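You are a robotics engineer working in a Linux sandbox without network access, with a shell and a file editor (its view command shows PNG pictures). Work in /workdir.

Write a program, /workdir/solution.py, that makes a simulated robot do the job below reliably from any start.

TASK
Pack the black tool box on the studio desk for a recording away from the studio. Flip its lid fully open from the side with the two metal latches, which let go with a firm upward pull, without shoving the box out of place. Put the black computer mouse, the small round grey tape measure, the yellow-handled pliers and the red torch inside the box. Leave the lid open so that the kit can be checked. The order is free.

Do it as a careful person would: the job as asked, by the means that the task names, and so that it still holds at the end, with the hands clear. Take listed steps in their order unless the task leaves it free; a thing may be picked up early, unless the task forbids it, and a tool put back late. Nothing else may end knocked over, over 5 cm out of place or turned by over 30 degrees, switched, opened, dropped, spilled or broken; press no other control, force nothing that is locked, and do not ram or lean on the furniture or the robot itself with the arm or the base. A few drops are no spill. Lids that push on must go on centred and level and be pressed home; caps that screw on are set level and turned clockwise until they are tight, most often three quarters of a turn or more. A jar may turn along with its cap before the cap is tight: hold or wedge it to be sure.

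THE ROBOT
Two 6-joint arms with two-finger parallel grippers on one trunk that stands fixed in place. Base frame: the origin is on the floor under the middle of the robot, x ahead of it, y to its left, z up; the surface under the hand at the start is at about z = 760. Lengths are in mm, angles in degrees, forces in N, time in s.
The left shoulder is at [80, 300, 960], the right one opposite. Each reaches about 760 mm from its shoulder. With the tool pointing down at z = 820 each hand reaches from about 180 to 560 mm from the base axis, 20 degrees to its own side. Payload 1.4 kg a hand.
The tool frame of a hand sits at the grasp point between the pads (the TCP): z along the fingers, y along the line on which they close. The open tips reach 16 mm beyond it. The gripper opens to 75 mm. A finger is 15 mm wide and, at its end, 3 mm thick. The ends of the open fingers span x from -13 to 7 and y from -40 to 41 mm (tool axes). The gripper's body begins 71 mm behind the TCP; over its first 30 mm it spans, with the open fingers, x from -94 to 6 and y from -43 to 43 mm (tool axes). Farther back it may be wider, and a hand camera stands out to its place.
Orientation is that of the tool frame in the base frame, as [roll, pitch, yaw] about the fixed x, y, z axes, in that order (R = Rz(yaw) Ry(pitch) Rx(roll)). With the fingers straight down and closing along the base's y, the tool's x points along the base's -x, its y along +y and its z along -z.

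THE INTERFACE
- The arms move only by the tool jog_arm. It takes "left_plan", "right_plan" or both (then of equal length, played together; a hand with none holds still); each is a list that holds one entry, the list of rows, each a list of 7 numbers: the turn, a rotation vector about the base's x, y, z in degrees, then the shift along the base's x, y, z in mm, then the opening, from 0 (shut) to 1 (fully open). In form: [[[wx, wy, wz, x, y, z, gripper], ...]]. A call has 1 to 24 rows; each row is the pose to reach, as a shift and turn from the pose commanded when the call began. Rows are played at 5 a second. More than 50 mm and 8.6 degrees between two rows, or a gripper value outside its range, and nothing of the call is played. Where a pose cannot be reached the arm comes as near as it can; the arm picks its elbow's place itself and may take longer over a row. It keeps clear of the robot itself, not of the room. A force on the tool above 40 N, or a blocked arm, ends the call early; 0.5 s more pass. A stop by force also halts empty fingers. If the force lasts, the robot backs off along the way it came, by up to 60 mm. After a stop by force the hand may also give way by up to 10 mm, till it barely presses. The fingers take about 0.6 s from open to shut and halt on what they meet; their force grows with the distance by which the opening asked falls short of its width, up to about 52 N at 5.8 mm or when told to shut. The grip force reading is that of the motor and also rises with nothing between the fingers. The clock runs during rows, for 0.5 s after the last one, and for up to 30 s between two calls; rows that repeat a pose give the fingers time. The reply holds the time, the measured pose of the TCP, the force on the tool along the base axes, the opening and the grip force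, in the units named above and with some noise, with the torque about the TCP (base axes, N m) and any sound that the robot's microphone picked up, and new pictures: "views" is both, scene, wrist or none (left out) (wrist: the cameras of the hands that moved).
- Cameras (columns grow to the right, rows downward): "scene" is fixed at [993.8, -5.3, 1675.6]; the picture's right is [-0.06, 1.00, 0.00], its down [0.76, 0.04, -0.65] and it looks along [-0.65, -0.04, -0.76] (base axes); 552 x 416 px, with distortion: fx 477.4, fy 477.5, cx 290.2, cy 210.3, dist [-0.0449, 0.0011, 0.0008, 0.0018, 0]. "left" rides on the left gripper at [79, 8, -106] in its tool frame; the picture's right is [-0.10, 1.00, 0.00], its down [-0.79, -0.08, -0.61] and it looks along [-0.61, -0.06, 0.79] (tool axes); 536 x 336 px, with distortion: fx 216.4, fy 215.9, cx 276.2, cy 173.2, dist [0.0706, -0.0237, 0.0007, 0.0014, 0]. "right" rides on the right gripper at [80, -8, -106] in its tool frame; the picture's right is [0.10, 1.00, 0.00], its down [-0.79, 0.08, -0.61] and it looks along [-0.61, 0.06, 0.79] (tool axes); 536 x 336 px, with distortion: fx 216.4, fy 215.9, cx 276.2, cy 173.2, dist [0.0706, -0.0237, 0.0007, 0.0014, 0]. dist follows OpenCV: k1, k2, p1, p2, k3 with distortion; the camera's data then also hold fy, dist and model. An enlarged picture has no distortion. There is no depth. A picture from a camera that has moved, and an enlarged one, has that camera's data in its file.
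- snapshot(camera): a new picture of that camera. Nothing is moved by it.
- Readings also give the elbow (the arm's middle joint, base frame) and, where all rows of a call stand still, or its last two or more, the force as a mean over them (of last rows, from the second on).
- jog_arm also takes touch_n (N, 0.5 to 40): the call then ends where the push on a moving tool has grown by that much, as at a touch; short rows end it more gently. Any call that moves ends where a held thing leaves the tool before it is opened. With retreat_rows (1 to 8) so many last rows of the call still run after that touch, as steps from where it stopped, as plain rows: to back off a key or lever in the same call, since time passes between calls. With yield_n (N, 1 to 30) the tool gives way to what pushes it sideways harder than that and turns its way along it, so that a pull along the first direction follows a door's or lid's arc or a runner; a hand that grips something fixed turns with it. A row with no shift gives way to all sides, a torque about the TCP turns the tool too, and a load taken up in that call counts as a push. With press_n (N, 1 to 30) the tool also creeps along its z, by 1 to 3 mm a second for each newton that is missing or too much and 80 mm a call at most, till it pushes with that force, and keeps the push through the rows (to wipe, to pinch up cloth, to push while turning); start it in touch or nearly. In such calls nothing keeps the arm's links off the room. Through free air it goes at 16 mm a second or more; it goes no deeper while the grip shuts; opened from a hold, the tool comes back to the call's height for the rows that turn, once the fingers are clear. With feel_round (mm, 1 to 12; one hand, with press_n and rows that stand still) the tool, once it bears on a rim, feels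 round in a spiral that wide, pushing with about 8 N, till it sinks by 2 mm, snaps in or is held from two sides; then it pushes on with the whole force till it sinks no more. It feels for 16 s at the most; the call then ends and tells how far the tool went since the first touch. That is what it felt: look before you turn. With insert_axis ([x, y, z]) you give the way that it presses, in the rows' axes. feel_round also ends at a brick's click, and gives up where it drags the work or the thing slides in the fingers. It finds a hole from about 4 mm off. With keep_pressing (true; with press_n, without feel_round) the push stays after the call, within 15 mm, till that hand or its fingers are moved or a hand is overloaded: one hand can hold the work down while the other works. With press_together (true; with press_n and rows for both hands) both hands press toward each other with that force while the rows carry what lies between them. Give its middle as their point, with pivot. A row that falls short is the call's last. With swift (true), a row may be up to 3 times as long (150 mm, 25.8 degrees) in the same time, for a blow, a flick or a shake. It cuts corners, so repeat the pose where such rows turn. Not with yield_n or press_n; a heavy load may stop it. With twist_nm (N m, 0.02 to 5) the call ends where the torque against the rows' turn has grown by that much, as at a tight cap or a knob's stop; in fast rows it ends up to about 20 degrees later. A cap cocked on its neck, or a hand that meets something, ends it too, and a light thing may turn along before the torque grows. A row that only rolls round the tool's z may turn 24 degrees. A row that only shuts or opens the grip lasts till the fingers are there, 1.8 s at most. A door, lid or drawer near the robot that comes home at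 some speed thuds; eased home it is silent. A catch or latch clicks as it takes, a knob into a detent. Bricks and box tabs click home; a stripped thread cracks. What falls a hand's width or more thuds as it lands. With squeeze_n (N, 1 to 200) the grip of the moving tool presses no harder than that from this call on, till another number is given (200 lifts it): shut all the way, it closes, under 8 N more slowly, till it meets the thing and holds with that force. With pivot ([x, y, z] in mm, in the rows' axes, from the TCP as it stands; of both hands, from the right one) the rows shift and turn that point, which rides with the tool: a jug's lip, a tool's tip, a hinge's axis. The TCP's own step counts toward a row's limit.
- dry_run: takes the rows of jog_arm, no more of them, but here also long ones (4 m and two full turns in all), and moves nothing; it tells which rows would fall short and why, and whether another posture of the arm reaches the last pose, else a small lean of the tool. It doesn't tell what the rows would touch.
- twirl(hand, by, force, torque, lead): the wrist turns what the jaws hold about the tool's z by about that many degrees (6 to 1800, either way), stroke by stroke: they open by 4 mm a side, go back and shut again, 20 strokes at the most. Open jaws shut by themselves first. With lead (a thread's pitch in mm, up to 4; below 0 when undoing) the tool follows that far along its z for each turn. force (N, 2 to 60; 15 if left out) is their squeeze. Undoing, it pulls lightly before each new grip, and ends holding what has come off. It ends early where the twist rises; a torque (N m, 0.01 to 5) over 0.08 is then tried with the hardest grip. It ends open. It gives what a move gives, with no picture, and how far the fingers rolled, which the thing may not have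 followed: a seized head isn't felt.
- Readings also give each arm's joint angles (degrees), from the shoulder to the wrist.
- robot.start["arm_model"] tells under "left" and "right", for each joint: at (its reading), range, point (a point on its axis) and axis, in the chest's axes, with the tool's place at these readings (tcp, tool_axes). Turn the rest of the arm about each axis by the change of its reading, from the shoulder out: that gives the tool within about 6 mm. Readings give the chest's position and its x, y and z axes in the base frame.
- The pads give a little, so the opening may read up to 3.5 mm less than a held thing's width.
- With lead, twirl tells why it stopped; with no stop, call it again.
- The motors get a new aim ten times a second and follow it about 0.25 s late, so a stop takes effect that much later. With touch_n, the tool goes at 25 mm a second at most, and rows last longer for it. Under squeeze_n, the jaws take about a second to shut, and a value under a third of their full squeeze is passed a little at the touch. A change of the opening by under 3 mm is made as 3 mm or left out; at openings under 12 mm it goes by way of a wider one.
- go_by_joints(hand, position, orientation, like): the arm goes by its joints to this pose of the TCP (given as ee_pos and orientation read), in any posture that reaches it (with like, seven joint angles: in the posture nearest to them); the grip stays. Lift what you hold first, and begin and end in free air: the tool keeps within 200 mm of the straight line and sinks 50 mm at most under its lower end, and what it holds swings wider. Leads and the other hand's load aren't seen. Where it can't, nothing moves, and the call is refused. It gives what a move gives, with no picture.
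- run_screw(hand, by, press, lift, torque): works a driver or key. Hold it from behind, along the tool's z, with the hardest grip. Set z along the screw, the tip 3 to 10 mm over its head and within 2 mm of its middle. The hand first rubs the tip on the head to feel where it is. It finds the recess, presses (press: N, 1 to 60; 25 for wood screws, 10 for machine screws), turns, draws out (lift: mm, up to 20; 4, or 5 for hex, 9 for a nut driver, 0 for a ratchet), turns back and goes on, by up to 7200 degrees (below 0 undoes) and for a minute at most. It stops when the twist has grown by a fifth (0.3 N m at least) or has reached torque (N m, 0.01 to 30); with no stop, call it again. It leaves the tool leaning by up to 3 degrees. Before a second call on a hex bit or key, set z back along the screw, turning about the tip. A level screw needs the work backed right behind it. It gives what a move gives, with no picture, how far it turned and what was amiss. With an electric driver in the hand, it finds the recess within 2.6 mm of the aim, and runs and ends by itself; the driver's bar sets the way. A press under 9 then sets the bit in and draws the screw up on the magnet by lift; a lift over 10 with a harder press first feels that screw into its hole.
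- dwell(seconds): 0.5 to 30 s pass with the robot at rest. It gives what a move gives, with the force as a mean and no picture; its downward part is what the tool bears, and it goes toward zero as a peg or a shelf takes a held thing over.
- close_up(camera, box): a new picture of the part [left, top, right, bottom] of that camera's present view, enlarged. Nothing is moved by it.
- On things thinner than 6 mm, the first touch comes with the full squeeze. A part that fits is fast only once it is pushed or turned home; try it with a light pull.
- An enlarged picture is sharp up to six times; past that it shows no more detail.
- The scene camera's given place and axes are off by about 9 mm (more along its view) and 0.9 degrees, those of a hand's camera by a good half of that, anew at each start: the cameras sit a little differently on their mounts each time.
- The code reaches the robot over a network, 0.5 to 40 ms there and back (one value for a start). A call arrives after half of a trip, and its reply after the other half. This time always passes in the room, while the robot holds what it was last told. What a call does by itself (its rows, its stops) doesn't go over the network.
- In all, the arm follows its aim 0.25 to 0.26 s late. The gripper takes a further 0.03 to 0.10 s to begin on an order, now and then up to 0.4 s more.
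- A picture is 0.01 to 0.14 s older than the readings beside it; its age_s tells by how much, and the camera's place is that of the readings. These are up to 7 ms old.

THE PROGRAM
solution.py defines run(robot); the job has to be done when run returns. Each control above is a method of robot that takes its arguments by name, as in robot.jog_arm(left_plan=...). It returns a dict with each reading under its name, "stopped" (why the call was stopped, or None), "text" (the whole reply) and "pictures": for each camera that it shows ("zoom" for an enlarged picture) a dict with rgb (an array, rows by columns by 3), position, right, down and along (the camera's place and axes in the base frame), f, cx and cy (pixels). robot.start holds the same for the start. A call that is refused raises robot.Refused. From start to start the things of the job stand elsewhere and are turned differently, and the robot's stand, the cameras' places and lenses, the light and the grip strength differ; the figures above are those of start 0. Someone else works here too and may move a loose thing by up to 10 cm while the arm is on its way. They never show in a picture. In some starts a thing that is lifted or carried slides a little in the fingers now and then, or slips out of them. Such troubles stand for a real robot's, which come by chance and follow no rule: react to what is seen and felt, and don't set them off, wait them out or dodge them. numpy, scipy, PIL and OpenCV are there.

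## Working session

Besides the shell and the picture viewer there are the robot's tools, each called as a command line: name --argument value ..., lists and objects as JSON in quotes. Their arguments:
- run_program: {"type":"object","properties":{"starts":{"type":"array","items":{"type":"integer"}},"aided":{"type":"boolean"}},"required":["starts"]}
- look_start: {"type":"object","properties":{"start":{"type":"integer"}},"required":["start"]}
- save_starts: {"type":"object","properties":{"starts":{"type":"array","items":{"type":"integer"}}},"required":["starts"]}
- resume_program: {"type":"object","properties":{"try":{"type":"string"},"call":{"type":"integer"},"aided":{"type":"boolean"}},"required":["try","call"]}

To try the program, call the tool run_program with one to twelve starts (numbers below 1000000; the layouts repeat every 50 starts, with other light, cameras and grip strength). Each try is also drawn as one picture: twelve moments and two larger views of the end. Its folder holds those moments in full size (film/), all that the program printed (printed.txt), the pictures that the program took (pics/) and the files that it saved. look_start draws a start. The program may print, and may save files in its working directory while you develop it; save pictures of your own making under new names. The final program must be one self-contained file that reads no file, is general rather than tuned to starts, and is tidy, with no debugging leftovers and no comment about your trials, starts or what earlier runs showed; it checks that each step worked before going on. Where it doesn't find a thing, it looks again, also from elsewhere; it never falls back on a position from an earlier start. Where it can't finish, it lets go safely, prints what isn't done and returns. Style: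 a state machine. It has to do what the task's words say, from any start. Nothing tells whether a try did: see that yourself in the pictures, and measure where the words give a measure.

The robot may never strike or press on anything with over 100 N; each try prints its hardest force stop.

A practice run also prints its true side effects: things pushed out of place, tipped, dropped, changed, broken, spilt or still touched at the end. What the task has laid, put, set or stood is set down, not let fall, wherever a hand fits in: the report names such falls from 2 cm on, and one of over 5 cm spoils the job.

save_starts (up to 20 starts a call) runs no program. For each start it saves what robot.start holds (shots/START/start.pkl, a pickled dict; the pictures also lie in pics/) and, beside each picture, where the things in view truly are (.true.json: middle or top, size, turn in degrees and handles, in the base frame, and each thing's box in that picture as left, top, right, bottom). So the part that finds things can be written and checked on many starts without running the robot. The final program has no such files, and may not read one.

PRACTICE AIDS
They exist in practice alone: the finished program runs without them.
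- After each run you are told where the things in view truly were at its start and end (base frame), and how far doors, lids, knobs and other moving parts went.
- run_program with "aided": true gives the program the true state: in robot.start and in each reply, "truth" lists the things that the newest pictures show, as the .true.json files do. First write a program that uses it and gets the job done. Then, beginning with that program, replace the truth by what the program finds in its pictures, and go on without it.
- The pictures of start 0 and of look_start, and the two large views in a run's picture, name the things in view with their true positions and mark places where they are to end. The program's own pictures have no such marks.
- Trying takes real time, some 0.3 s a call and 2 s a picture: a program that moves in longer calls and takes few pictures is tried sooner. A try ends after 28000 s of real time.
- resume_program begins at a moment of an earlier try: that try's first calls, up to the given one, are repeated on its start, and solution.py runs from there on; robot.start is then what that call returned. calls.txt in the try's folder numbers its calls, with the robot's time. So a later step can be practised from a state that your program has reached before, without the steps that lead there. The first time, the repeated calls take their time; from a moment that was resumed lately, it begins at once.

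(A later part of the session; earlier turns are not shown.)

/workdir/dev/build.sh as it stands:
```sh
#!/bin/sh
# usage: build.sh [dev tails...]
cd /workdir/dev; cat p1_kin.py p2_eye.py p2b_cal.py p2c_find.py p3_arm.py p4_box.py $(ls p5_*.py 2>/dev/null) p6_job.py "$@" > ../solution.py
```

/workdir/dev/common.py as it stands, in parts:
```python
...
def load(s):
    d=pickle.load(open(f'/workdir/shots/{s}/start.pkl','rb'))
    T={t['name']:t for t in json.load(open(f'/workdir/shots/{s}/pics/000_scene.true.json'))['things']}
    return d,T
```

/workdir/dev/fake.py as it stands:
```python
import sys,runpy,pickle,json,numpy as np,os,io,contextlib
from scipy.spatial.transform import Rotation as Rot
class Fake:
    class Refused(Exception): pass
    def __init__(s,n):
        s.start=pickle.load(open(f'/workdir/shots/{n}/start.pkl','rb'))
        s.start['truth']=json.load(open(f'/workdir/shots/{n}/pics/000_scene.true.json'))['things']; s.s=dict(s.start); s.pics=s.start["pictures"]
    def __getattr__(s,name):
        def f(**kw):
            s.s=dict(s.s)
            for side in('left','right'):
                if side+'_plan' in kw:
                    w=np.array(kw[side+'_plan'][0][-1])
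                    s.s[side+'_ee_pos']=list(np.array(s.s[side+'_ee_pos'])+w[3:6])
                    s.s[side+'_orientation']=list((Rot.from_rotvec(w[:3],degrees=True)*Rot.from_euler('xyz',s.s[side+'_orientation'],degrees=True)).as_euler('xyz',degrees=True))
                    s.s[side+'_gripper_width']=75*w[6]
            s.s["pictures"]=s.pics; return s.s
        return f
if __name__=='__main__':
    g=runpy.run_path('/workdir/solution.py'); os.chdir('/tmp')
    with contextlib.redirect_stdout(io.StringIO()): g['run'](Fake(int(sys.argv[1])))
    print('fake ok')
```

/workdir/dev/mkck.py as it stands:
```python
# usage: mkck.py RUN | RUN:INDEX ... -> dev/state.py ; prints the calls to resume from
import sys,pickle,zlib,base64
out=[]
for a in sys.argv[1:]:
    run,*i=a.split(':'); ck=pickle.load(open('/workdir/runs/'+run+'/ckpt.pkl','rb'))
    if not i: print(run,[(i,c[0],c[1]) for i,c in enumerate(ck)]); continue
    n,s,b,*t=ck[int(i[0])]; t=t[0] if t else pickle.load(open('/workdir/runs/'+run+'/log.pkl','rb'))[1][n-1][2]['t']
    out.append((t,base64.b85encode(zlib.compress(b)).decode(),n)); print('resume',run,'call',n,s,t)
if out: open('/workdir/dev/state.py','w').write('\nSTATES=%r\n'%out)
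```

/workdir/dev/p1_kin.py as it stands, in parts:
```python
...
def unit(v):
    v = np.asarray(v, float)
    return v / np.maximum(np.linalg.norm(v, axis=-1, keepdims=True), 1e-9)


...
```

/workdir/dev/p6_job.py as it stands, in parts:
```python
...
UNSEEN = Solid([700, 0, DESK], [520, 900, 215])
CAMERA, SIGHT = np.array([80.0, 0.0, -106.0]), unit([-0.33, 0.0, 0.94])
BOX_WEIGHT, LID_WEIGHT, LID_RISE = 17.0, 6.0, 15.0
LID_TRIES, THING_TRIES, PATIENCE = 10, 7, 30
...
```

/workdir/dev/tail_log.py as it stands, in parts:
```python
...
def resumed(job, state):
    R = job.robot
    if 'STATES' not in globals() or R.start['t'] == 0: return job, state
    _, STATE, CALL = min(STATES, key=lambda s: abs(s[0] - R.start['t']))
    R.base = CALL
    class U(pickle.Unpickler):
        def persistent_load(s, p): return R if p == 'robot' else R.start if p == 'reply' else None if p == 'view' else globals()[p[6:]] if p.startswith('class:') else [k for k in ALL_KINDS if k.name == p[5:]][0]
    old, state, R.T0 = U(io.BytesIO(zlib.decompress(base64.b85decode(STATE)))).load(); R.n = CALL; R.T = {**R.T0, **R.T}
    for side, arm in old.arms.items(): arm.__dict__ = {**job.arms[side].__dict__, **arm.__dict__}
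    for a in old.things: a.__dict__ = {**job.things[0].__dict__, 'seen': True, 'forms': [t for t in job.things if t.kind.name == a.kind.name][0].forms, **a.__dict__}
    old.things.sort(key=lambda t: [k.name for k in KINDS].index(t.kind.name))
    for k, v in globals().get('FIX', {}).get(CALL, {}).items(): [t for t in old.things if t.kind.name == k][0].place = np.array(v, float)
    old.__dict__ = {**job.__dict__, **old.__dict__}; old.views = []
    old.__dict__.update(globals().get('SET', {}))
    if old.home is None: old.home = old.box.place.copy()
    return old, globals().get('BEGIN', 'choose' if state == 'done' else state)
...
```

```bash
cd /workdir/dev; python3 - <<'E'
import re
s=open('state.py').read()
print([l[:80] for l in s.split('\n')])
ns={}; exec(s,ns); print([(t,c) for t,_,c in ns['STATES']])
E
cat p1_kin.py | sed -n 1,330p
```

```text
['', "STATES=[(85.2, 'c$}q~349bqzQ+fGfC<W>pa`ttP@-rAcR@g98i)jm2GS^uN{Dkb=^5tw*Ypq)3=Bd", "VERBOSE=2; END='pick'", '']
[(85.2, 48), (85.2, 48), (156.4, 79), (84.5, 48)]
import copy
import functools
import itertools
import re

import cv2
import numpy as np
from scipy.spatial.transform import Rotation

DESK = 760.0
OPEN = 75.0
UP = np.array([0.0, 0.0, 1.0])
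SIDES = {"left": 1.0, "right": -1.0}
RANDOM = np.random.default_rng(1)


# ---------------------------------------------------------------- geometry

def unit(v):
    v = np.asarray(v, float)
    return v / np.maximum(np.linalg.norm(v, axis=-1, keepdims=True), 1e-9)


def turn(axis, degrees):
    """Rotation matrix (or a stack of them) about an axis."""
    vectors = np.multiply.outer(np.asarray(degrees, float), unit(axis))
    return Rotation.from_rotvec(vectors.reshape(-1, 3), degrees=True).as_matrix().reshape(vectors.shape[:-1] + (3, 3))


def rotvec(matrix):
    return Rotation.from_matrix(matrix).as_rotvec(degrees=True)


def rotmat(vector):
    return Rotation.from_rotvec(vector, degrees=True).as_matrix()


def wrap(degrees, period=360.0):
    return (degrees + period / 2) % period - period / 2


def about(axis, degrees):
    """Rotation matrices about the x (0), y (1) or z (2) axis."""
    angle = np.radians(np.asarray(degrees, float))
    i, j = (axis + 1) % 3, (axis + 2) % 3
    matrix = np.zeros(angle.shape + (3, 3))
    matrix[..., axis, axis] = 1
    matrix[..., i, i] = matrix[..., j, j] = np.cos(angle)
    matrix[..., j, i], matrix[..., i, j] = np.sin(angle), -np.sin(angle)
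    return matrix


def apply(matrix, vector):
    return (matrix @ np.asarray(vector, float)[..., None])[..., 0]


def tool_axes(yaw, tilt=0.0, lean=0.0):
    """Fingers down with the camera behind them, seen along `yaw`; `tilt` swings
    the fingers forward about the closing line, `lean` swings them sideways."""
    return about(2, yaw) @ about(0, lean) @ about(1, 180.0 - np.asarray(tilt))


def grid(*axes):
    return np.stack(np.meshgrid(*axes, indexing="ij"), -1).reshape(-1, len(axes)).astype(float)


def pose_of(frame, point, axes=np.eye(3)):
    """A point and axes given in a frame (origin, axes), in the base frame."""
    return frame[0] + apply(frame[1], point), frame[1] @ axes


def relative(frame):
    """The base frame as seen from a frame."""
    return -frame[0] @ frame[1], frame[1].T


def climb(score, points, spread, rounds=6, keep=8, children=200, low=-np.inf, high=np.inf):
    """Best point and score of a random search that narrows round the best of `points`."""
    values = score(points)
    for i in range(rounds):
        best = np.argsort(-values)[:keep]
        noise = RANDOM.normal(size=(children, points.shape[1]))
        noise *= (RANDOM.uniform(size=noise.shape) < 0.7) * np.multiply(spread, 0.15 ** (i / rounds))
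        new = np.clip(points[RANDOM.choice(best, children)] + noise, low, high)
        points, values = np.vstack([points[best], new]), np.append(values[best], score(new))
    return points[values.argmax()], values.max()


def polish(score, points, spread, rounds=4, children=30, low=-np.inf, high=np.inf):
    """Let each of several points climb to its own nearest peak; returns them and their scores."""
    for i in range(rounds):
        noise = RANDOM.normal(size=(len(points), children, points.shape[1])) * np.multiply(spread, 0.15 ** (i / rounds))
        noise *= (RANDOM.uniform(size=noise.shape) < 0.7) * (np.arange(children) > 0)[:, None]
        trials = np.clip(points[:, None] + noise, low, high)
        values = score(trials.reshape(-1, points.shape[1])).reshape(len(points), children)
        points = trials[np.arange(len(points)), values.argmax(1)]
    return points, values.max(1)


def peaks(points, values, apart, count):
    """Indices of the best points that lie apart from each other."""
    found, left = [], np.argsort(-values)
    while len(left) and len(found) < count:
        found.append(left[0])
        left = left[np.linalg.norm(points[left] - points[left[0]], axis=1) > apart]
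    return found


def search(score, low, high, count=2000, rounds=6):
    """Best point and score between two corners."""
    low, high = np.array(low, float), np.array(high, float)
    points = RANDOM.uniform(low, high, (count, len(low)))
    return climb(score, points, 0.12 * (high - low), rounds, max(count // 200, 8), max(count // 6, 200), low, high)


# -------------------------------------------------------------- kinematics
# Joints: base yaw, shoulder, elbow, wrist pitch, wrist yaw, roll (degrees).

Q_LOW = np.array([-120.0, -88.0, 2.0, -88.0, -88.0, -118.0])
Q_HIGH = np.array([120.0, 118.0, 175.0, 88.0, 88.0, 118.0])
SHOULDER, UPPER_ARM, FOREARM, WRIST, HAND, CRANK = 20.0, 264.0, 252.2, 74.0, 166.3, 44.0
FOREARM_BEND = np.arctan2(60.0, 245.0)


def arm_base(side):
    return np.array([60.0, 300.0 * SIDES[side], 960.0])


def forward(side, q):
    """TCP, tool axes and the points (shoulder, elbow, forearm root, wrist, wrist centre, wrist motor)."""
    yaw, shoulder, elbow, pitch, swing, roll = np.moveaxis(np.radians(q), -1, 0)[..., None]
    out = np.concatenate([np.cos(yaw), np.sin(yaw), 0 * yaw], -1)
    across = np.cross(UP, out)

    def along(angle):
        return np.sin(angle) * out + np.cos(angle) * UP

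    slope = shoulder + elbow + pitch
    p_shoulder = arm_base(side) + SHOULDER * out
    p_elbow = p_shoulder + UPPER_ARM * along(shoulder)
    p_wrist = p_elbow + FOREARM * along(shoulder + elbow - FOREARM_BEND)
    p_centre = p_wrist + WRIST * along(slope)
    z = np.cos(swing) * along(slope) + np.sin(swing) * across
    x0 = along(slope + np.pi / 2)
    x = np.cos(roll) * x0 + np.sin(roll) * np.cross(z, x0)
    p_root = p_elbow + 60 * along(shoulder + elbow - np.pi / 2)
    points = np.stack([p_shoulder, p_elbow, p_root, p_wrist, p_centre, p_centre - 84 * x0], -2)
    return p_centre + HAND * z + CRANK * x, np.stack([x, np.cross(z, x), z], -1), points


def inverse(side, p, axes, nearest=False):
    """Joint angles for a tool pose (or a stack of them); out of reach they are NaN, or the nearest."""
    x, z = axes[..., 0], axes[..., 2]
    w = p - HAND * z - CRANK * x - arm_base(side)
    x, z = np.broadcast_to(x, w.shape), np.broadcast_to(z, w.shape)
    yaw = np.arctan2(w[..., 1], w[..., 0])
    out = np.stack([np.cos(yaw), np.sin(yaw), 0 * yaw], -1)
    swing = np.arcsin(np.clip((z * np.cross(UP, out)).sum(-1), -1, 1))
    slope = np.arctan2((z * out).sum(-1), z[..., 2]) % (2 * np.pi)
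    r = (w * out).sum(-1) - WRIST * np.sin(slope) - SHOULDER
    h = w[..., 2] - WRIST * np.cos(slope)
    cosine = (r * r + h * h - UPPER_ARM ** 2 - FOREARM ** 2) / (2 * UPPER_ARM * FOREARM)
    bend = np.arccos(np.clip(cosine, -1, 1) if nearest else np.where(abs(cosine) <= 1, cosine, np.nan))
    shoulder = np.arctan2(r, h) - np.arctan2(FOREARM * np.sin(bend), UPPER_ARM + FOREARM * np.cos(bend))
    elbow = bend + FOREARM_BEND
    x0 = np.cos(slope)[..., None] * out - np.sin(slope)[..., None] * UP
    roll = np.arctan2((x * np.cross(z, x0)).sum(-1), (x * x0).sum(-1))
    return np.degrees(np.stack([yaw, shoulder, elbow, slope - shoulder - elbow, swing, roll], -1))


def swung(side, q, shift):
    """The posture in which the three big joints alone have moved the fingertips by `shift`."""
    def tips(q):
        tcp, axes, _ = forward(side, q)
        return tcp + 16 * axes[..., 2]

    target, nudges = tips(q) + shift, np.eye(3, 6)
    for _ in range(3):
        levers = (tips(q[..., None, :] + 0.01 * nudges) - tips(q)[..., None, :]) / 0.01
        damped = levers @ np.swapaxes(levers, -1, -2) + 0.1 * np.eye(3)
        q = q + apply(np.linalg.inv(np.nan_to_num(damped, nan=0.0) + 1e-9 * np.eye(3)) @ levers, target - tips(q)) @ nudges
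    return q


def joint_room(q):
    """Degrees left to the nearest joint limit or to the stretched elbow."""
    room = np.minimum(q - Q_LOW, Q_HIGH - q).min(-1)
    return np.nan_to_num(np.minimum(room, (q[..., 2] - 25.0) / 2), nan=-99.0)


# -------------------------------------------------------------- collisions

class Solid:
    """A box with rounded edges; with zero half sizes also a capsule or a ball."""

    def __init__(self, centre, half=(0, 0, 0), axes=np.eye(3), radius=0.0):
        self.centre, self.half = np.asarray(centre, float), np.asarray(half, float)
        self.axes, self.radius = axes, radius

    def distance(self, points):
        d = abs((points - self.centre) @ self.axes) - self.half
        outside = np.maximum(d, 0)
        return np.sqrt((outside * outside).sum(-1)) + np.minimum(d.max(-1), 0) - self.radius

    def hides(self, eye, points):
        start, ray = (eye - self.centre) @ self.axes, (points - eye) @ self.axes + 1e-9
        a, b = (-self.half - self.radius - start) / ray, (self.half + self.radius - start) / ray
        return np.maximum(np.minimum(a, b).max(-1), 0) < np.minimum(np.maximum(a, b).min(-1), 1)


class Balls:
    """Several balls as one obstacle."""

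    def __init__(self, centres, radii):
        self.centres, self.radii = centres, radii

    def distance(self, points):
        squares = (points * points).sum(-1)[..., None] - 2 * points @ self.centres.T + (self.centres ** 2).sum(-1)
        return (np.sqrt(np.maximum(squares, 0)) - self.radii).min(-1)


DESK_TOP = Solid([700, 0, DESK - 100], [1500, 1500, 100])
CHEST = Solid([50, 0, 835], [128, 445, 40])
MAST = Solid([0, 0, 1300], [0, 0, 450], radius=40)


def hand_balls(opening):
    """Balls (x, y, z, radius) in the tool frame that cover fingers, body and camera."""
    finger = [(2, 12, 4), (-6, 12, 4), (1, -2, 5), (-16, -2, 5), (-1, -20, 7), (-30, -20, 7),
              (-3, -42, 10), (-27, -42, 10), (-51, -42, 10), (-6, -68, 13), (-44, -68, 13), (-82, -68, 13)]
    balls = [(x, s * (opening / 2 + r - 2), z, r) for x, z, r in finger for s in (-1, 1)]
    balls += [(x, y, -86, 18) for x in (-12, -76) for y in (-27, 0, 27)]
    balls += [(-44, 0, -120, 33), (2, 0, -126, 9), (26, 0, -123, 9), (52, 0, -120, 9), (84, 0, -113, 22)]
    return np.array(balls, float)


ARM_MIX = np.array([(1 - t, t, 0, 0, 0, 0) for t in (0.4, 0.6, 0.8, 1.0)]
                   + [(0, 0, 1 - t, t, 0, 0) for t in np.linspace(0, 1, 8)]
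                   + [(0, 0, 0, 0.5, 0.5, 0), (0, 0, 0, 0, 1, 0), (0, 0, 0, 0, 0.45, 0.55), (0, 0, 0, 0, 0, 1)])
ARM_RADII = np.array([40] * 4 + [36] * 7 + [42, 36, 35, 39, 39], float)


def arm_balls(side, q, hand):
    """Centres (..., n, 3) and radii (n) of balls over the whole arm; `hand` are those in the tool frame."""
    tcp, axes, points = forward(side, q)
    centres = [tcp[..., None, :] + hand[:, :3] @ np.swapaxes(axes, -1, -2), ARM_MIX @ points]
    return np.concatenate(centres, -2), np.concatenate([hand[:, 3], ARM_RADII])


def gap(centres, radii, solids):
    return np.min([(solid.distance(centres) - radii).min(-1) for solid in solids], 0)


def clearance(side, q, hand, solids):
    """Smallest gap in mm between the arm and the solids, for each posture."""
    return np.where(np.isnan(q).any(-1), -99.0, gap(*arm_balls(side, np.nan_to_num(q), hand), solids))


def straddle(point, axes, opening, floor):
    """How far back along the fingers the TCP must stay from a point for their tips to clear a floor."""
    tips = hand_balls(opening)[:8]
    lowest = (axes[..., 2, :] @ tips[:, :3].T - tips[:, 3]).min(-1)
    return np.maximum(floor - lowest - point[..., 2], 0) / np.maximum(-axes[..., 2, 2], 0.1)


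Q_WEIGHT = np.array([1.0, 1.0, 0.8, 0.6, 0.5, 0.3])


def joint_line(a, b, step=2.0):
    count = int(np.linalg.norm((b - a) * Q_WEIGHT) / step) + 1
    return a + (b - a) * np.linspace(0, 1, count + 1)[:, None]


def find_path(start, goal, is_free, rounds=1200):
    """Corners of a free path in joint space (two random trees, then short cuts), or None."""
    def passable(a, b):
        return is_free(joint_line(a, b)).all()

    if passable(start, goal):
        return [start, goal]
    trees = [([start], [None]), ([goal], [None])]

    def grow(tree, target):
        nodes, parents = tree
        near = int(np.argmin(np.linalg.norm((np.array(nodes) - target) * Q_WEIGHT, axis=1)))
        line = joint_line(nodes[near], target)
        free = np.append(is_free(line), False)
        reach = int(np.argmin(free)) - 1
        if reach > 0:
            nodes.append(line[reach] if reach == len(line) - 1 else line[(reach + 1) * 2 // 3])
            parents.append(near)
        return reach > 0, reach == len(line) - 1

    def branch(tree):
        nodes, parents = tree
        index, out = len(nodes) - 1, []
        while index is not None:
            out.append(nodes[index])
            index = parents[index]
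        return out

    for i in range(rounds):
        middle = start + (goal - start) * RANDOM.uniform()
        spread = np.array([15, 25, 25, 30, 20, 20]) * (0.5 + min(i / 150, 1.5))
        target = np.clip(middle + RANDOM.normal(size=6) * spread, Q_LOW + 5, Q_HIGH - 5)
        first, second = trees[i % 2], trees[1 - i % 2]
        if grow(first, target)[0] and grow(second, first[0][-1])[1]:
            break
    else:
        return None
    path = branch(trees[0])[::-1] + branch(trees[1])[1:]
    for _ in range(40):
        i, j = sorted(RANDOM.choice(len(path) - 1, 2))
        a = path[i] + (path[i + 1] - path[i]) * RANDOM.uniform()
        b = path[j] + (path[j + 1] - path[j]) * RANDOM.uniform()
        if i < j and passable(a, b):
            path = path[:i + 1] + [a, b] + path[j + 1:]
    return path
```

```bash
cd /workdir/dev; cat p2b_cal.py; cat off.py; cat t45.py; ls ../runs | tail -50 | tr '\n' ' '
```

```text
# ------------------------------------------------------------- calibration

FINGER_EDGES = mirrored(np.vstack([edge(line, (1, 0, 0), limit=-2, step=4) for line in (
    [(5.7, 37.5, 5), (11.2, 37.5, -50)], [(-14.1, 37.5, 5), (-39.8, 37.5, -35)], [(7, 42.9, -8), (7, 57.7, -45)])]), 1)


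def camera_shift(views):
    """How far a hand's camera sits from its stated place, from the open fingers in its pictures."""
    edges = np.mean([view.edges("grey") for view in views], 0)
    camera = copy.copy(views[0])
    camera.position, camera.axes = camera.mount
    shifts = grid(*[np.arange(-12, 13, 2.4)] * 3)
    for sigma in (2.0, 0.0):
        field = edge_field(edges, np.ones_like(camera.mask), sigma)

        def score(x):
            found, shown = edge_support(FINGER_EDGES, x, np.tile(np.eye(3), (len(x), 1, 1)), camera, field)
            return found.sum(1) / shown.sum(1)

        shifts = climb(score, shifts, 1.5, children=100)[0][None]
    return -shifts[0]


def match_views(views):
    """Index pairs of views and the rays in which both see the same point."""
    features = [view.features() for view in views]
    rows = []
    for (i, (rays_a, marks_a)), (j, (rays_b, marks_b)) in itertools.combinations(enumerate(features), 2):
        distance = np.sqrt(np.maximum(2 - 2 * marks_a @ marks_b.T, 0))
        nearest = distance.argmin(1)
        first, second = np.partition(distance, 1, axis=1)[:, :2].T
        good = (first < 0.78 * second) & (distance.argmin(0)[nearest] == np.arange(len(nearest)))
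        if good.sum() < 10:
            continue
        a, b = rays_a[good], rays_b[nearest[good]]
        agree = cv2.findEssentialMat(a[:, :2].copy(), b[:, :2].copy(), np.eye(3), cv2.RANSAC, 0.999, 0.005)[1]
        if agree is not None and agree.sum() >= 10:
            rows += [(i, j, *a[k], *b[k]) for k in RANDOM.permutation(np.flatnonzero(agree))[:50]]
    rows = np.array(rows).reshape(-1, 8)
    return rows[:, :2].astype(int), unit(rows[:, 2:5]), unit(rows[:, 5:])


class Calibration:
    """What the readings of one arm are off by: its joints' zeros and its camera's seat."""

    SPREAD = np.array([2.0] * 6 + [0.5] * 3 + [0.8] * 3)
    PLAY = np.array([0.1, 0.12, 0.15, 0.25, 0.2, 0.2])

    def __init__(self):
        self.values, self.shift = np.zeros(12), np.zeros(3)

    def camera(self, view, values, play=0.0):
        tcp, tool, _ = forward(view.side, view.q + values[..., :6] + play)
        seat = tool @ rotmat(values[..., 6:9])
        return tcp + apply(seat, view.mount[0] + self.shift + values[..., 9:]), seat @ view.mount[1]


def calibrate(views, calibrations):
    """Fit both arms' calibrations so that matched rays meet; returns how many of them do."""
    for side, calibration in calibrations.items():
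        calibration.shift = camera_shift([view for view in views if view.side == side])
    pairs, rays_a, rays_b = match_views(views)
    first = {side: 12 * i for i, side in enumerate(calibrations)}
    spread = np.r_[np.tile(Calibration.SPREAD, 2), np.tile(Calibration.PLAY, len(views))]

    def cameras(x):
        poses = [calibrations[view.side].camera(view, x[:, first[view.side]:][:, :12], x[:, 24 + 6 * i:][:, :6])
                 for i, view in enumerate(views)]
        return (np.stack(part, 1) for part in zip(*poses))

    def misses(x):
        """Pixels by which each pair of rays misses, and by which their crossing lies off the desk."""
        position, axes = cameras(x)
        a, b = apply(axes[:, pairs[:, 0]], rays_a), apply(axes[:, pairs[:, 1]], rays_b)
        origin_a, origin_b = position[:, pairs[:, 0]], position[:, pairs[:, 1]]
        base = unit(origin_b - origin_a)
        normal_a, normal_b = np.cross(base, a), np.cross(base, b)
        skew = (normal_a * b).sum(-1) / np.sqrt((normal_a ** 2 + normal_b ** 2).sum(-1) + 1e-12)
        spot = origin_a + a * ((DESK - origin_a[..., 2]) / np.minimum(a[..., 2], -0.05))[..., None]
        along = (np.cross(b, unit(spot - origin_b)) * unit(normal_b)).sum(-1)
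        return views[0].focal[0] * np.concatenate([skew, along], -1)

    x = np.zeros(len(spread))
    for scale in (15, 8, 4, 2, 1, 0.7, 0.5, 0.5, 0.5, 0.5, 0.5, 0.5):
        trials = misses(x + np.vstack([0 * x, 0.01 * np.diag(spread)]))
        miss, slope = trials[0], (trials[1:] - trials[0]) / 0.01
        skew, along = np.split(miss, 2)
        weight = 1 / (scale ** 2 + skew ** 2) / (1 + (skew / (4 * scale)) ** 2)
        weight = np.r_[weight, weight * 0.5 * (scale <= 1) / (1 + (along / 1.5) ** 2) ** 2]
        step = np.linalg.solve((slope * weight) @ slope.T + np.eye(len(x)), (slope * weight) @ miss + x / spread)
        x -= step * spread
    for side, calibration in calibrations.items():
        calibration.values = x[first[side]:][:12]
    for view, position, axes in zip(views, *(part[0] for part in cameras(x[None]))):
        view.position, view.axes = position, axes
    return int((abs(skew) < 1).sum())
# offline planning with the truth:  from off import *;  job=mkjob(layout)
import sys,os,json,pickle,time
for f in ('p1_kin.py','p2_eye.py','p2b_cal.py','p2c_find.py','p3_arm.py','p4_box.py','p5_things.py','p6_job.py','tail_log.py'): exec(open('/workdir/dev/'+f).read())
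sys.path.insert(0,'/workdir/dev')
from fake import Fake
def allT(s):
    A={}
    for c in ['left','right','scene']:
        for t in json.load(open(f'/workdir/shots/{s%50}/pics/000_{c}.true.json'))['things']: A[t['name']]=t
    return A
TN={'mouse':('computer mouse',90),'tape measure':('tape measure',0),'torch':('torch',0),'pliers':('pliers',0)}
def mkjob(n):
    T=allT(n); R=Logged(Fake(n)); R.aided=False; job=Job(R); job.box=Box([*T['tool box']['centre'][:2],T['tool box']['yaw']])
    job.home=job.box.place.copy()
    for t in job.things: a,b=TN[t.kind.name]; t.place=np.array([*T[a]['centre'][:2],T[a]['yaw']+b],float)
    c=np.array([*T['tumbler']['centre'][:2],DESK])
    job.bystanders=[Solid(c,(0,0,68),radius=45),Solid(c+[30,-120,0],(0,0,68),radius=45),Solid(c+[100,900,0],(0,0,193),radius=36)]
    for s,a in job.arms.items(): a.play([own(s,PARK)])
    return job
def typ(job):
    y=wrap(job.box.place[2]); return 'A' if -135<y<-45 else 'B' if 45<y<135 else 'C'
# offline: whole choose logic with the truth, routes included
from off import *
from t42 import margin
import off
off.VERBOSE=0
def sim(n):
    job=mkjob(n); o='%2d %s '%(n,typ(job)); t0=time.time()
    for t in job.things: t.seen=True
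    for _ in range(60):
        st=job.choose()
        if st=='choose': continue
        if st=='finish': break
        if st=='unlatch':
            l,b=job.plan_unlatch(); l2,p=job.plan_lid(); o+='[%s %d %d lid%d] '%(type(b).__name__[0],l.value,b.value,l2.value); job.box.angle=105; continue
        th,p=job.thing,job.move; m=margin(p); arm=job.arms[p.side]; r=''
        try:
            job.park(arm.other); arm.opening=OPEN; job.go(arm,inverse(arm.side,*backed(*p.hold(),p.choice[4]),nearest=True))
            arm.opening=th.kind.width; arm.play([arm.goal]); arm.load=np.c_[p.load(p.choice),th.kind.balls[:,3]]; th.held=True
            job.go(arm,inverse(arm.side,*backed(*p.target(p.choice)[:2],*p.WAY_OUT[-1]),nearest=True))
        except Failed as e: r='NOPATH'
        arm.load=np.zeros((0,4)); th.held=False; arm.opening=OPEN
        tcp,ax,fall=p.target(p.choice); g=p.grip(p.choice); O=ax@g[1].T; org=tcp-O@g[0]
        th.place=np.array([*org[:2],np.degrees(np.arctan2(O[1,0],O[0,0]))]); th.packed=isinstance(p,Packing); th.waits=True
        o+='%s%s:%s%d m%d%s%s '%(th.kind.name[:2],"'"*th.tries,p.side[0],p.value,m,(' f%d s%d'%(fall,np.degrees(np.arccos(min(O[2,2],1)))) if th.packed else '>'),r)+'| '
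        try: job.park(arm)
        except Failed: o+='NOPARK '; arm.play([own(arm.side,PARK)])
    print(o,''.join('MISSING '+t.kind.name for t in job.things if not t.packed),'%.0fs'%(time.time()-t0),flush=True)
if __name__=='__main__':
    for n in map(int,sys.argv[1:]): sim(n)
012_start40 013_start40 014_start40 015_start1 015_start10 015_start22 015_start3 016_start22 017_start2 017_start7 018_start15 018_start16 019_start15 020_start15 021_start15 022_start15 023_start15 024_start15 024_start19 024_start23 024_start32 024_start33 024_start34 024_start38 024_start65 025_start15 026_start15 027_start16 028_start16 029_start16 030_start16 031_start16 032_start16 032_start19 033_start16 034_start19 035_start19 036_start16 037_start16 038_start34 038_start7 039_start7 040_start7 041_start7 042_start16 043_start16 044_start16 045_start16 046_start16 047_start7 
```

```bash
cd /workdir/dev; python3 - <<'E'
s=open('mkck.py').read()
s=s.replace("    out.append((t,base64","    r=pickle.load(open('/workdir/runs/'+run+'/log.pkl','rb')); r=[e[2] for e in r[1] if abs(e[2].get('t',-9)-t)<0.06 and 'left_ee_pos' in e[2]] or [r[0]]; t=[t]+list(r[-1]['left_ee_pos'])+list(r[-1]['right_ee_pos'])\n    out.append((t,base64")
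open('mkck.py','w').write(s)
s=open('tail_log.py').read()
s=s.replace("key=lambda s: abs(s[0] - R.start['t']))","key=lambda s: abs(np.array(s[0]) - [R.start['t'], *R.start['left_ee_pos'], *R.start['right_ee_pos']]).sum())")
open('tail_log.py','w').write(s)
s=open('p6_job.py').read()
s=s.replace("CAMERA, SIGHT = np.array([80.0, 0.0, -106.0]), unit([-0.33, 0.0, 0.94])","CAMERA = np.array([80.0, 0.0, -106.0])")
s=s.replace("17.0, 6.0, 15.0","17.0, 6.0, 12.0")
open('p6_job.py','w').write(s)
E
python3 mkck.py 038_start7:6 038_start34:9 032_start19:1; echo "VERBOSE=2; END='pick'" >> state.py; ./build.sh state.py tail_log.py
```

```text
resume 038_start7 call 48 unlatch [85.2, 289.5, 432.0, 1084.6, 289.8, -431.8, 1085.1]
resume 038_start34 call 79 unlatch [156.4, 281.5, 104.4, 931.5, 275.2, -435.1, 1081.7]
resume 032_start19 call 48 unlatch [84.5, 290.0, 433.8, 1084.7, 289.1, -432.3, 1085.0]
```

resume_program --try "038_start7" --call 48 --aided true

```text
start 7: the program ran to its end; ended at 663 s after 340 calls; force stops 2, the hardest at 40 N; side effects: none; picture: runs/048_start7/film.png
truly, at the start (base frame, mm): tool box lid middle [575.0, -3.0, 927.0], turned to -0.0 degrees (shut 0.0, open 105.0); computer mouse middle [576.0, -388.0, 779.0], turned -54.0 degrees; tool box middle [574.0, -3.0, 821.0], turned 89.0 degrees; tape measure middle [341.0, 234.0, 793.0], turned -109.0 degrees; pliers middle [399.0, -444.0, 768.0], turned -61.0 degrees; torch middle [325.0, 7.0, 782.0], turned -124.0 degrees; notepad middle [430.0, 430.0, 764.0], turned -90.0 degrees; water bottle middle [640.0, 390.0, 866.0], turned -90.0 degrees; tumbler middle [540.0, -510.0, 806.0], turned -90.0 degrees; lid middle [640.0, 390.0, 970.0], turned -90.0 degrees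; controller record key middle [720.0, -284.0, 794.0], slid to -0.0 (shut 0.0, open 3.0); controller play key middle [720.0, -318.0, 794.0], slid to -0.0 (shut 0.0, open 3.0); controller arm key middle [720.0, -250.0, 794.0], slid to -0.0 (shut 0.0, open 3.0); controller stop key middle [720.0, -352.0, 794.0], slid to -0.0 (shut 0.0, open 3.0); controller undo key middle [720.0, -386.0, 794.0], slid to -0.0 (shut 0.0, open 3.0); controller bounce key middle [720.0, -420.0, 794.0], slid to -0.0 (shut 0.0, open 3.0)
truly, at the end (base frame, mm): tool box lid middle [395.0, 8.0, 977.0], turned to 105.0 degrees (shut 0.0, open 105.0); computer mouse middle [576.0, -388.0, 779.0], turned -54.0 degrees; tool box middle [570.0, 10.0, 822.0], turned 91.0 degrees; tape measure middle [341.0, 234.0, 793.0], turned -109.0 degrees; pliers middle [399.0, -444.0, 768.0], turned -61.0 degrees; torch middle [325.0, 7.0, 782.0], turned -124.0 degrees
truly, parts that move: tool box lid turns from 0 (shut) to 105 (open) degrees: -0 at the start, -0 to 105 on the way, 105 at the end; controller record key slides from 0 (shut) to 3 (open) mm: -0 at the start, -0 to -0 on the way, -0 at the end; controller play key slides from 0 (shut) to 3 (open) mm: -0 at the start, -0 to -0 on the way, -0 at the end; controller arm key slides from 0 (shut) to 3 (open) mm: -0 at the start, -0 to -0 on the way, -0 at the end; controller stop key slides from 0 (shut) to 3 (open) mm: -0 at the start, -0 to -0 on the way, -0 at the end; controller undo key slides from 0 (shut) to 3 (open) mm: -0 at the start, -0 to -0 on the way, -0 at the end; controller bounce key slides from 0 (shut) to 3 (open) mm: -0 at the start, -0 to -0 on the way, -0 at the end; interface speaker pair key slides from 0 (shut) to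 3 (open) mm: -0 at the start, -0 to -0 on the way, -0 at the end
cover t 375
box fit [ 0.6  4.  -0.3] 3.14 0.36 0.16
== 232 choose t 391
== 233 unlatch t 391
lift left 18 [ -0.3 -17.5 -18.7 -11.9   1.7] 17 Knock [   1.     9.     9.4 -101.2] 9
bar left 22.1 miss [ 1.   1.7 -1.5]
  pull 7 rise 7 22.3
  pull 10 rise 9 22.3
  pull 12 rise 10 22.3
bar left 22.1 miss [ 3.   0.2 -2.1]
258 ready 0.0 [ 3.   0.2 -2.2] [-0.7  0.7  0.5] | lid 2.2 z 1 9 box [ 4.1 -6. ] 1.0
260 blow 4 width 22.1 | lid 2.6 z 1 10 box [ 17.2 -18.8] 3.0
bar left 22.1 miss [ 1.2 -2.2 -0.8]
  pull 7 rise 5 22.1
  pull 10 rise 10 22.1
  pull 12 rise 11 22.1
bar left 22.1 miss [ 1.6 -1.2 -2. ]
284 ready 0.0 [ 1.6 -1.2 -2. ] [0.1 0.2 0.5] | lid 2.3 z 1 9 box [ 4. -7.] 3.0
286 blow 5 width 22.1 | lid 2.6 z 1 10 box [ 19.9 -23.1] 3.0
bar left 22.1 miss [ 0.9 -2.6 -0.8]
  pull 7 rise 5 22.1
  pull 10 rise 7 22.1
  pull 12 rise 11 22.1
bar left 22.1 miss [ 0.8 -1.1 -1.8]
310 ready 0.0 [ 0.8 -1.1 -2. ] [-0.3  0.   1.1] | lid 2.2 z 1 9 box [ 7.9 -7.1] 3.0
  call 311 STOP row 3 (right hand): the force on the tool passed its limit at 40 N
312 blow 6 width 22.1 | lid 6.7 z 1 25 box [18.   4.8] 3.0
bar left 22.1 miss [-2.2  0.4 -1. ]
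  pull 7 rise 6 22.1
  pull 10 rise 8 22.1
  pull 12 rise 10 22.1
bar left 22.1 miss [-0.2  0.2 -2.1]
333 ready 0.0 [-0.2  0.2 -2.2] [-0.4 -0.3  1.2] | lid 2.3 z 1 9 box [15.   0.9] 3.0
  call 334 STOP row 3 (right hand): the force on the tool passed its limit at 40 N
335 blow 7 width 22.1 | lid 2.4 z 1 9 box [22.1 12.8] 3.0
bar left 22.1 miss [-2.8  1.7  0.2]
  pull 7 rise 10 22.3
  pull 10 rise 15 22.3
353 set back [-7.4  4.5  1.2] latched False | lid 2.5 z 1 10 box [13.9  5.2] 2.0
  anchor left [-12.2  -6.4 -11.6] [ 0.   3.2 -1. ]
box fit [7.9 8.7 0. ] 3.44 0.35 0.1
== 359 choose t 577
== 360 open_lid t 577
lift left 103 [ -1.  -22.3 -15.1  15.1   4.3] 15 None
bar left 22.1 miss [ 5.5  5.3 -2.3]
  pull 7 rise 9 22.3
  pull 10 rise 13 22.3
373 lifted 22.3 [ 6.  -4.3  7.7] | lid 96.8 z 1 205 box [13.9  4.2] 2.0
378 left | lid 105.0 z 1 199 box [12.9  4.2] 2.0
box fit [-5.4 -0.1  0.5] 104.08 0.33 0.17
384 end | lid 105.0 z 1 199 box [13.  4.] 2.0
== 385 choose t 632
pliers Packing right [  -0.1   14.2    1.6   -5.4   89.  -111.6   21.9   20.8   89.5   43.    -0.5] -9.09 fall 33.21
== 386 choose t 632
torch Packing left [ -0.2   8.4  24.5   9.   90.  107.9  12.8   6.6 -69.8  40.2  -9.8] -10.28 fall 33.97
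== 387 choose t 632
mouse Packing right [  -0.5    3.7   -4.5    1.5   88.3 -126.7    5.5   52.2   88.6   35.6   -4.7] -7.35 fall 27.27
```

```bash
cd /workdir; head -60 runs/048_start7/printed.txt
```

```text
== 48 unlatch t 85
lift left 18 [ -1.  -16.4 -19.4 -12.9   2.6] 17 Knock [  0.8   9.1   8.2 -86.7] 9
bar left 22.1 miss [ 1.9 -1.3 -4.7]
bar left 22.1 miss [ 3.8  0.6 -5.9]
66 pulled [-0.1 -0.6 -1. ] | lid 0.0 z 5 1 box [1.8 5.1] 0.0
bar left 22.1 miss [ 2.4  0.7 -4.9]
  pull 7 rise 5 22.1
  pull 10 rise 5 22.1
  pull 12 rise 6 22.1
bar left 22.1 miss [ 3.1  0.5 -5.6]
84 ready 0.0 [ 3.1  0.5 -5.6] [1.  0.4 0.8] | lid -0.0 z 1 1 box [2.8 6.1] 0.0
86 blow 0 width 21.8 | lid -0.0 z 1 1 box [ 18.5 -14.4] 3.0
bar left 22.1 miss [ 0.4 -2.6 -4.4]
  pull 7 rise 4 21.8
  pull 10 rise 5 21.8
  pull 12 rise 6 21.8
bar left 22.1 miss [ 2.3 -0.2 -6.1]
111 ready 0.0 [ 2.4 -0.2 -6. ] [-0.6 -0.2  0.1] | lid -0.0 z 1 1 box [ 8. -2.] 2.0
113 blow 1 width 22.1 | lid 0.0 z 1 1 box [ 37.1 -18.8] 5.0
bar left 22.3 miss [ 1.5 -2.2 -3.6]
  pull 7 rise 4 21.8
  pull 10 rise 5 21.8
  pull 12 rise 5 21.8
bar left 22.1 miss [ 1.7 -0.6 -5.9]
135 ready 0.0 [ 1.7 -0.6 -5.9] [ 0.6  0.4 -0.6] | lid -0.0 z 1 1 box [16.9 -5.2] 4.0
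  call 136 STOP row 3 (left hand): the held thing left the tool
137 blow 2 width 0.0 | lid -0.0 z 1 1 box [ 60.7 -27.7] 10.0
unlatch: the carry bar is not in the hand
== 138 recover t 213
box fit [25.   5.3  6.1] 1.74 0.13 0.12
box fit [24.2 56.5  7. ] 0.63 0.47 0.27
== 154 choose t 250
== 155 unlatch t 250
lift left 18 [  0.2  23.3 -25.1 -13.3   1.6] 16 Knock [  -2.     8.7    9.2 -117.8] 9
bar left 21.6 miss [-0.8  2.5 -4. ]
  pull 7 rise 4 21.6
  pull 10 rise 5 21.6
  pull 12 rise 6 21.6
bar left 21.6 miss [ 1.7  0.4 -4.5]
180 ready 0.0 [ 1.7  0.4 -4.5] [0.2 0.  0.6] | lid -0.0 z 1 1 box [ 2.  -0.1] 3.0
182 blow 3 width 21.1 | lid 2.4 z 1 10 box [ 15.5 -19.4] 3.0
bar left 21.6 miss [-0.3 -3.9  0.8]
  pull 7 rise 6 21.6
  pull 10 rise 8 21.8
  pull 12 rise 12 22.1
202 set back [3.8 6.1 1.6] latched False | lid 2.4 z 1 10 box [ 7. -6.] 2.0
box fit [ 6.  4. -0.] 2.35 0.38 0.14
== 208 choose t 343
== 209 open_lid t 343
lift right 103 [  0.2 -21.2 -16.9  14.2  -0.4] 15 None
bar right 22.1 miss [-3.3  3.   1.4]
  pull 7 rise 6 22.3
  pull 10 rise 7 22.3
  call 222 STOP row 5 (right hand): the arm was blocked
  pull 12 rise 5 22.3
open_lid: the lid does not come up
== 224 recover t 375
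box fit [ 0.6  4.  -0.3] 3.14 0.36 0.16
== 232 choose t 391
== 233 unlatch t 391
```

```bash
cd /workdir/dev; cat t57.py; python3 - <<'E'
import pickle,numpy as np
np.set_printoptions(precision=1,suppress=True,linewidth=200)
st,log=pickle.load(open('/workdir/runs/048_start7/log.pkl','rb'))
for a,b,s in ((71,78,'left'),(189,199,'left'),(215,223,'right'),(243,250,'left'),(365,374,'left')):
  for i in range(a,b):
    n,kw,r=log[i-49]
    if n!='jog_arm': continue
    rows=kw.get(s+'_plan')
    print(i,len(rows[0]) if rows else None,np.array(rows[0][-1]) if rows else '',kw.get('squeeze_n'),'pos',np.array(r[s+'_ee_pos']),'ori',np.array(r[s+'_orientation']),'F',r[s+'_force'],'T',r[s+'_torque'],r[s+'_grasp_force'])
  print()
E
```

```text
from off import *
run,a,b,base=sys.argv[1],int(sys.argv[2]),int(sys.argv[3]),int(sys.argv[4])
s,log=pickle.load(open('../runs/%s/log.pkl'%run,'rb'))
job=mkjob(int(run.split('start')[1])); B=job.box.frame[1]; O=job.box.frame[0]
for i,(n,k,r) in enumerate(log):
    c=i+1+base
    if a<=c<=b and n=='jog_arm':
        print(c,*['%s n%d ask%s at%s F%s w%.0f'%(side[0],len(k[side+'_plan'][0]),(np.array(k[side+'_plan'][0][-1][3:6])@B).round().astype(int),((np.array(r[side+'_ee_pos'])-O)@B).round().astype(int),(np.array(r[side+'_force'])@B).round().astype(int),r[side+'_gripper_width']) for side in SIDES if side+'_plan' in k],'STOP' if r['stopped'] else '')
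71 5 [ 0.7  0.9  0.  -2.2  1.8 -6.1  0. ] 2 pos [568.2   6.1 961.1] ori [-160.5  -16.1  -94.5] F [5.8, -2.0, 4.7] T [0.02, 0.11, -0.06] 3.8
72 3 [ 0.  0. -0.  0.  0.  0.  0.] 200 pos [568.3   6.3 961.1] ori [-160.4  -16.   -94.9] F [2.8, -0.6, 3.4] T [0.06, 0.04, -0.12] 51.2
73 6 [ -7.5 -13.7  -0.3  13.6 -17.7  80.5   0. ] 18 pos [567.7   4.9 965.6] ori [-156.4  -16.2  -95.8] F [10.2, -3.4, -4.3] T [-0.14, 0.1, -0.32] 16.4
74 5 [-2.1 -2.9 -0.3  3.8 -3.9 21.4  0. ] 18 pos [567.9   4.8 966.5] ori [-156.3  -16.2  -95.9] F [1.6, 0.3, -11.0] T [-0.15, -0.04, -0.19] 15.9
75 5 [-1.4 -1.9 -0.2  2.  -2.4 14.6  0. ] 18 pos [566.8   5.1 967.1] ori [-156.4  -15.9  -95.8] F [0.1, 1.2, -13.9] T [-0.18, -0.11, -0.11] 15.6
76 10 [   9.1   15.6    0.2  -11.6   20.5 -100.2    0. ] 18 pos [568.1   8.5 962.8] ori [-159.8  -15.4  -94.9] F [-8.7, 3.6, -2.9] T [0.09, -0.12, 0.0] 16.3
77 3 [ 0.  0. -0.  0.  0.  0.  0.] 18 pos [568.    8.4 962.8] ori [-159.8  -15.4  -94.9] F [-5.4, 1.3, -1.6] T [0.05, -0.23, 0.07] 16.6

189 3 [0. 0. 0. 0. 0. 0. 0.] 200 pos [586.2  17.1 964.6] ori [152.8  21.8  83.1] F [-7.2, 3.5, 0.0] T [-0.01, -0.33, -0.03] 50.7
190 7 [ -2.3  -5.4  -4.2  -5.  -23.3  30.9   0. ] 200 pos [583.8  12.9 967. ] ori [150.7  21.5  81.3] F [10.0, -1.3, 1.8] T [-0.21, 0.08, 0.05] 49.7
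191 2 [  0.3   0.5  -1.2 -10.9  -8.2   0.1   0. ] 200 pos [579.3   9.6 966.9] ori [150.1  20.2  80.9] F [9.7, -0.9, 0.8] T [-0.25, -0.21, 0.11] 49.4
192 2 [ 0.2  0.4 -0.9 -7.9 -5.6  0.   0. ] 200 pos [574.3   6.2 967.2] ori [149.9  19.8  80.5] F [10.3, -1.2, 1.1] T [-0.16, -0.23, 0.2] 49.4
193 2 [ 0.1  0.2 -0.5 -4.5 -3.3  0.   0. ] 200 pos [569.4   3.5 967.5] ori [150.4  19.4  80.3] F [8.0, 0.2, -1.1] T [-0.27, -0.47, 0.22] 49.9
194 2 [ 1.4 -3.8  4.9 25.3 21.   0.8  0. ] 200 pos [570.9   5.6 967.2] ori [150.   19.2  80.7] F [4.2, -1.9, 1.3] T [0.03, 0.05, 0.0] 49.4
195 6 [-5.9 -5.2 -0.2  8.2 -6.1 49.1  0. ] 18 pos [570.6   5.3 970. ] ori [150.1  20.8  80.9] F [-2.6, 1.6, -9.4] T [0.03, -0.36, 0.02] 17.6
196 5 [-1.6 -3.2 -0.   5.5 -2.5 20.7  0. ] 18 pos [570.2   5.7 972. ] ori [150.   20.9  80.9] F [2.7, -2.3, -8.8] T [0.01, -0.35, 0.01] 18.4
197 5 [-1.  -2.1 -0.   3.2 -1.4 14.1  0. ] 18 pos [567.6   5.3 976.7] ori [150.2  21.2  81. ] F [2.4, -1.0, -9.2] T [-0.01, -0.32, -0.03] 19.6
198 6 [  6.7  13.6  -0.5 -16.6  10.7 -90.5   0. ] 10 pos [572.    7.7 968.1] ori [151.8  21.1  81.6] F [-1.5, -0.5, 1.0] T [0.05, -0.02, 0.15] 9.3

215 1 [ 0.2 -0.8  0.1  1.3  0.5  5.9  0.7] None pos [564.6   2.  990. ] ori [157.7 -17.4 102.1] F [-9.8, -3.6, -4.1] T [0.03, -0.05, -0.01] 0.1
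216 7 [ -0.6   0.3  -0.5   5.5  11.7 -34.3   0.7] 200 pos [572.1  10.1 972.6] ori [156.2 -17.4 102.4] F [-2.9, -2.5, 1.1] T [-0.09, 0.06, 0.09] 0.1
217 3 [ -2.3   2.6  -0.3  -5.4  -5.4 -19.3   0.4] 200 pos [570.6   9.8 968.5] ori [156.9 -17.5 102.2] F [4.8, 0.5, 5.1] T [-0.01, 0.1, 0.05] 0.1
218 5 [-0.8  0.9 -0.1 -2.  -1.9 -6.3  0. ] 2 pos [569.  10. 967.] ori [157.4 -17.4 102.2] F [0.0, -1.1, 4.2] T [0.02, 0.0, 0.05] 3.5
219 3 [0. 0. 0. 0. 0. 0. 0.] 200 pos [568.9  10.  967. ] ori [157.4 -17.4 102.3] F [-1.3, -2.4, 4.7] T [0.04, 0.02, 0.06] 51.2
220 6 [  8.6 -12.8   0.9   8.5  21.2  87.    0. ] 18 pos [567.1  10.8 973.7] ori [153.7 -17.1 103.2] F [9.3, 1.1, -4.1] T [0.08, 0.14, 0.32] 16.9
221 5 [ 2.3 -2.8  0.4  2.9  4.1 21.7  0. ] 18 pos [567.   11.2 975. ] ori [153.5 -16.9 103.2] F [0.3, -1.0, -9.2] T [0.11, -0.18, 0.12] 16.4
222 5 [ 1.5 -1.8  0.3  1.4  2.5 14.7  0. ] 18 pos [566.4  10.8 972.4] ori [153.7 -16.2 103. ] F [-1.2, 0.7, -1.8] T [0.03, 0.11, -0.02] 16.1

243 2 [-0.1 -0.1 -0.8 -3.5 -7.8 -0.   0. ] 200 pos [575.3  12.1 966.3] ori [-161.5  -16.9  -93.8] F [-6.2, 7.2, -2.2] T [-0.46, -0.05, -0.11] 51.0
244 2 [-0.1 -0.1 -0.8 -3.2 -7.3 -0.   0. ] 200 pos [574.6   7.4 965.9] ori [-161.3  -15.9  -93.7] F [-8.9, 8.1, -1.8] T [-0.18, 0.09, -0.02] 52.0
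245 2 [ 1.6  0.   3.1 11.3 22.5 -0.6  0. ] 200 pos [575.6   9.4 966.1] ori [-161.3  -15.8  -93.4] F [-1.9, 0.2, 0.4] T [0.1, 0.02, 0.06] 51.1
246 6 [ -6.8 -10.9  -0.7   4.8 -13.5  60.1   0. ] 18 pos [573.2   8.8 971.8] ori [-156.7  -17.1  -94.7] F [8.0, -0.8, -4.6] T [-0.09, -0.02, -0.19] 16.5
247 5 [-2.1 -2.9 -0.3  3.7 -3.9 21.5  0. ] 18 pos [572.9   8.6 973.3] ori [-156.5  -17.2  -94.8] F [5.6, 0.2, -8.2] T [-0.09, -0.19, -0.11] 16.3
248 5 [-1.4 -1.9 -0.2  1.9 -2.4 14.6  0. ] 18 pos [572.4   8.3 974.7] ori [-156.4  -17.   -94.9] F [3.6, 0.0, -9.3] T [-0.08, -0.2, -0.1] 16.6
249 13 [  8.6  16.    0.7 -10.8  19.1 -97.1   0. ] 18 pos [576.3  11.4 967. ] ori [-160.7  -16.5  -93.5] F [-4.6, 2.3, -0.9] T [0.07, -0.19, 0.1] 16.5

365 8 [  0.1  -0.7  -0.3   4.9 -13.5 -27.6   0.7] 200 pos [571.9  21.6 968.6] ori [-164.5  -22.5  -93.9] F [-0.7, 2.4, 2.9] T [0.01, 0.14, -0.1] 0.1
366 3 [  2.1   2.5   0.2  -5.8   5.2 -18.1   0.4] 200 pos [568.3  21.8 964.4] ori [-165.5  -22.5  -93.5] F [3.3, 0.1, 7.5] T [0.04, 0.15, -0.04] 0.0
367 5 [ 0.7  0.8  0.1 -2.1  1.8 -5.9  0. ] 2 pos [566.5  22.1 963.4] ori [-166.1  -22.3  -93.2] F [-2.8, 2.4, 4.2] T [-0.05, 0.04, -0.04] 5.8
368 3 [0. 0. 0. 0. 0. 0. 0.] 200 pos [566.5  22.1 963.3] ori [-166.2  -22.3  -93.2] F [-7.8, 4.8, 3.0] T [-0.22, -0.17, 0.1] 52.1
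369 7 [ -8.7 -15.4  -1.1   5.1 -18.3 100.    0. ] 18 pos [562.9  20.6 972.6] ori [-160.8  -22.7  -95.3] F [8.7, -1.8, -5.5] T [-0.22, 0.03, -0.07] 15.9
370 5 [-2.1 -2.7 -0.4  3.  -4.  20.5  0. ] 18 pos [561.   20.3 976.6] ori [-160.3  -22.5  -95.5] F [0.6, 1.5, -9.2] T [-0.22, -0.16, 0.02] 16.6
371 24 [   8.3  -50.9    4.7 -184.7   16.4  -61.5    0. ] 18 pos [389.2  19.7 994.9] ori [ -99.4   -5.2 -111.1] F [-1.5, -0.6, 3.6] T [-0.31, -0.03, 0.1] 16.7
372 3 [  0.7  -7.1   0.4 -16.    1.5 -18.2   0. ] 18 pos [373.4  18.8 982.4] ori [ -91.8   -2.3 -111.4] F [1.1, 1.8, 3.6] T [-0.21, -0.13, -0.12] 15.9
```

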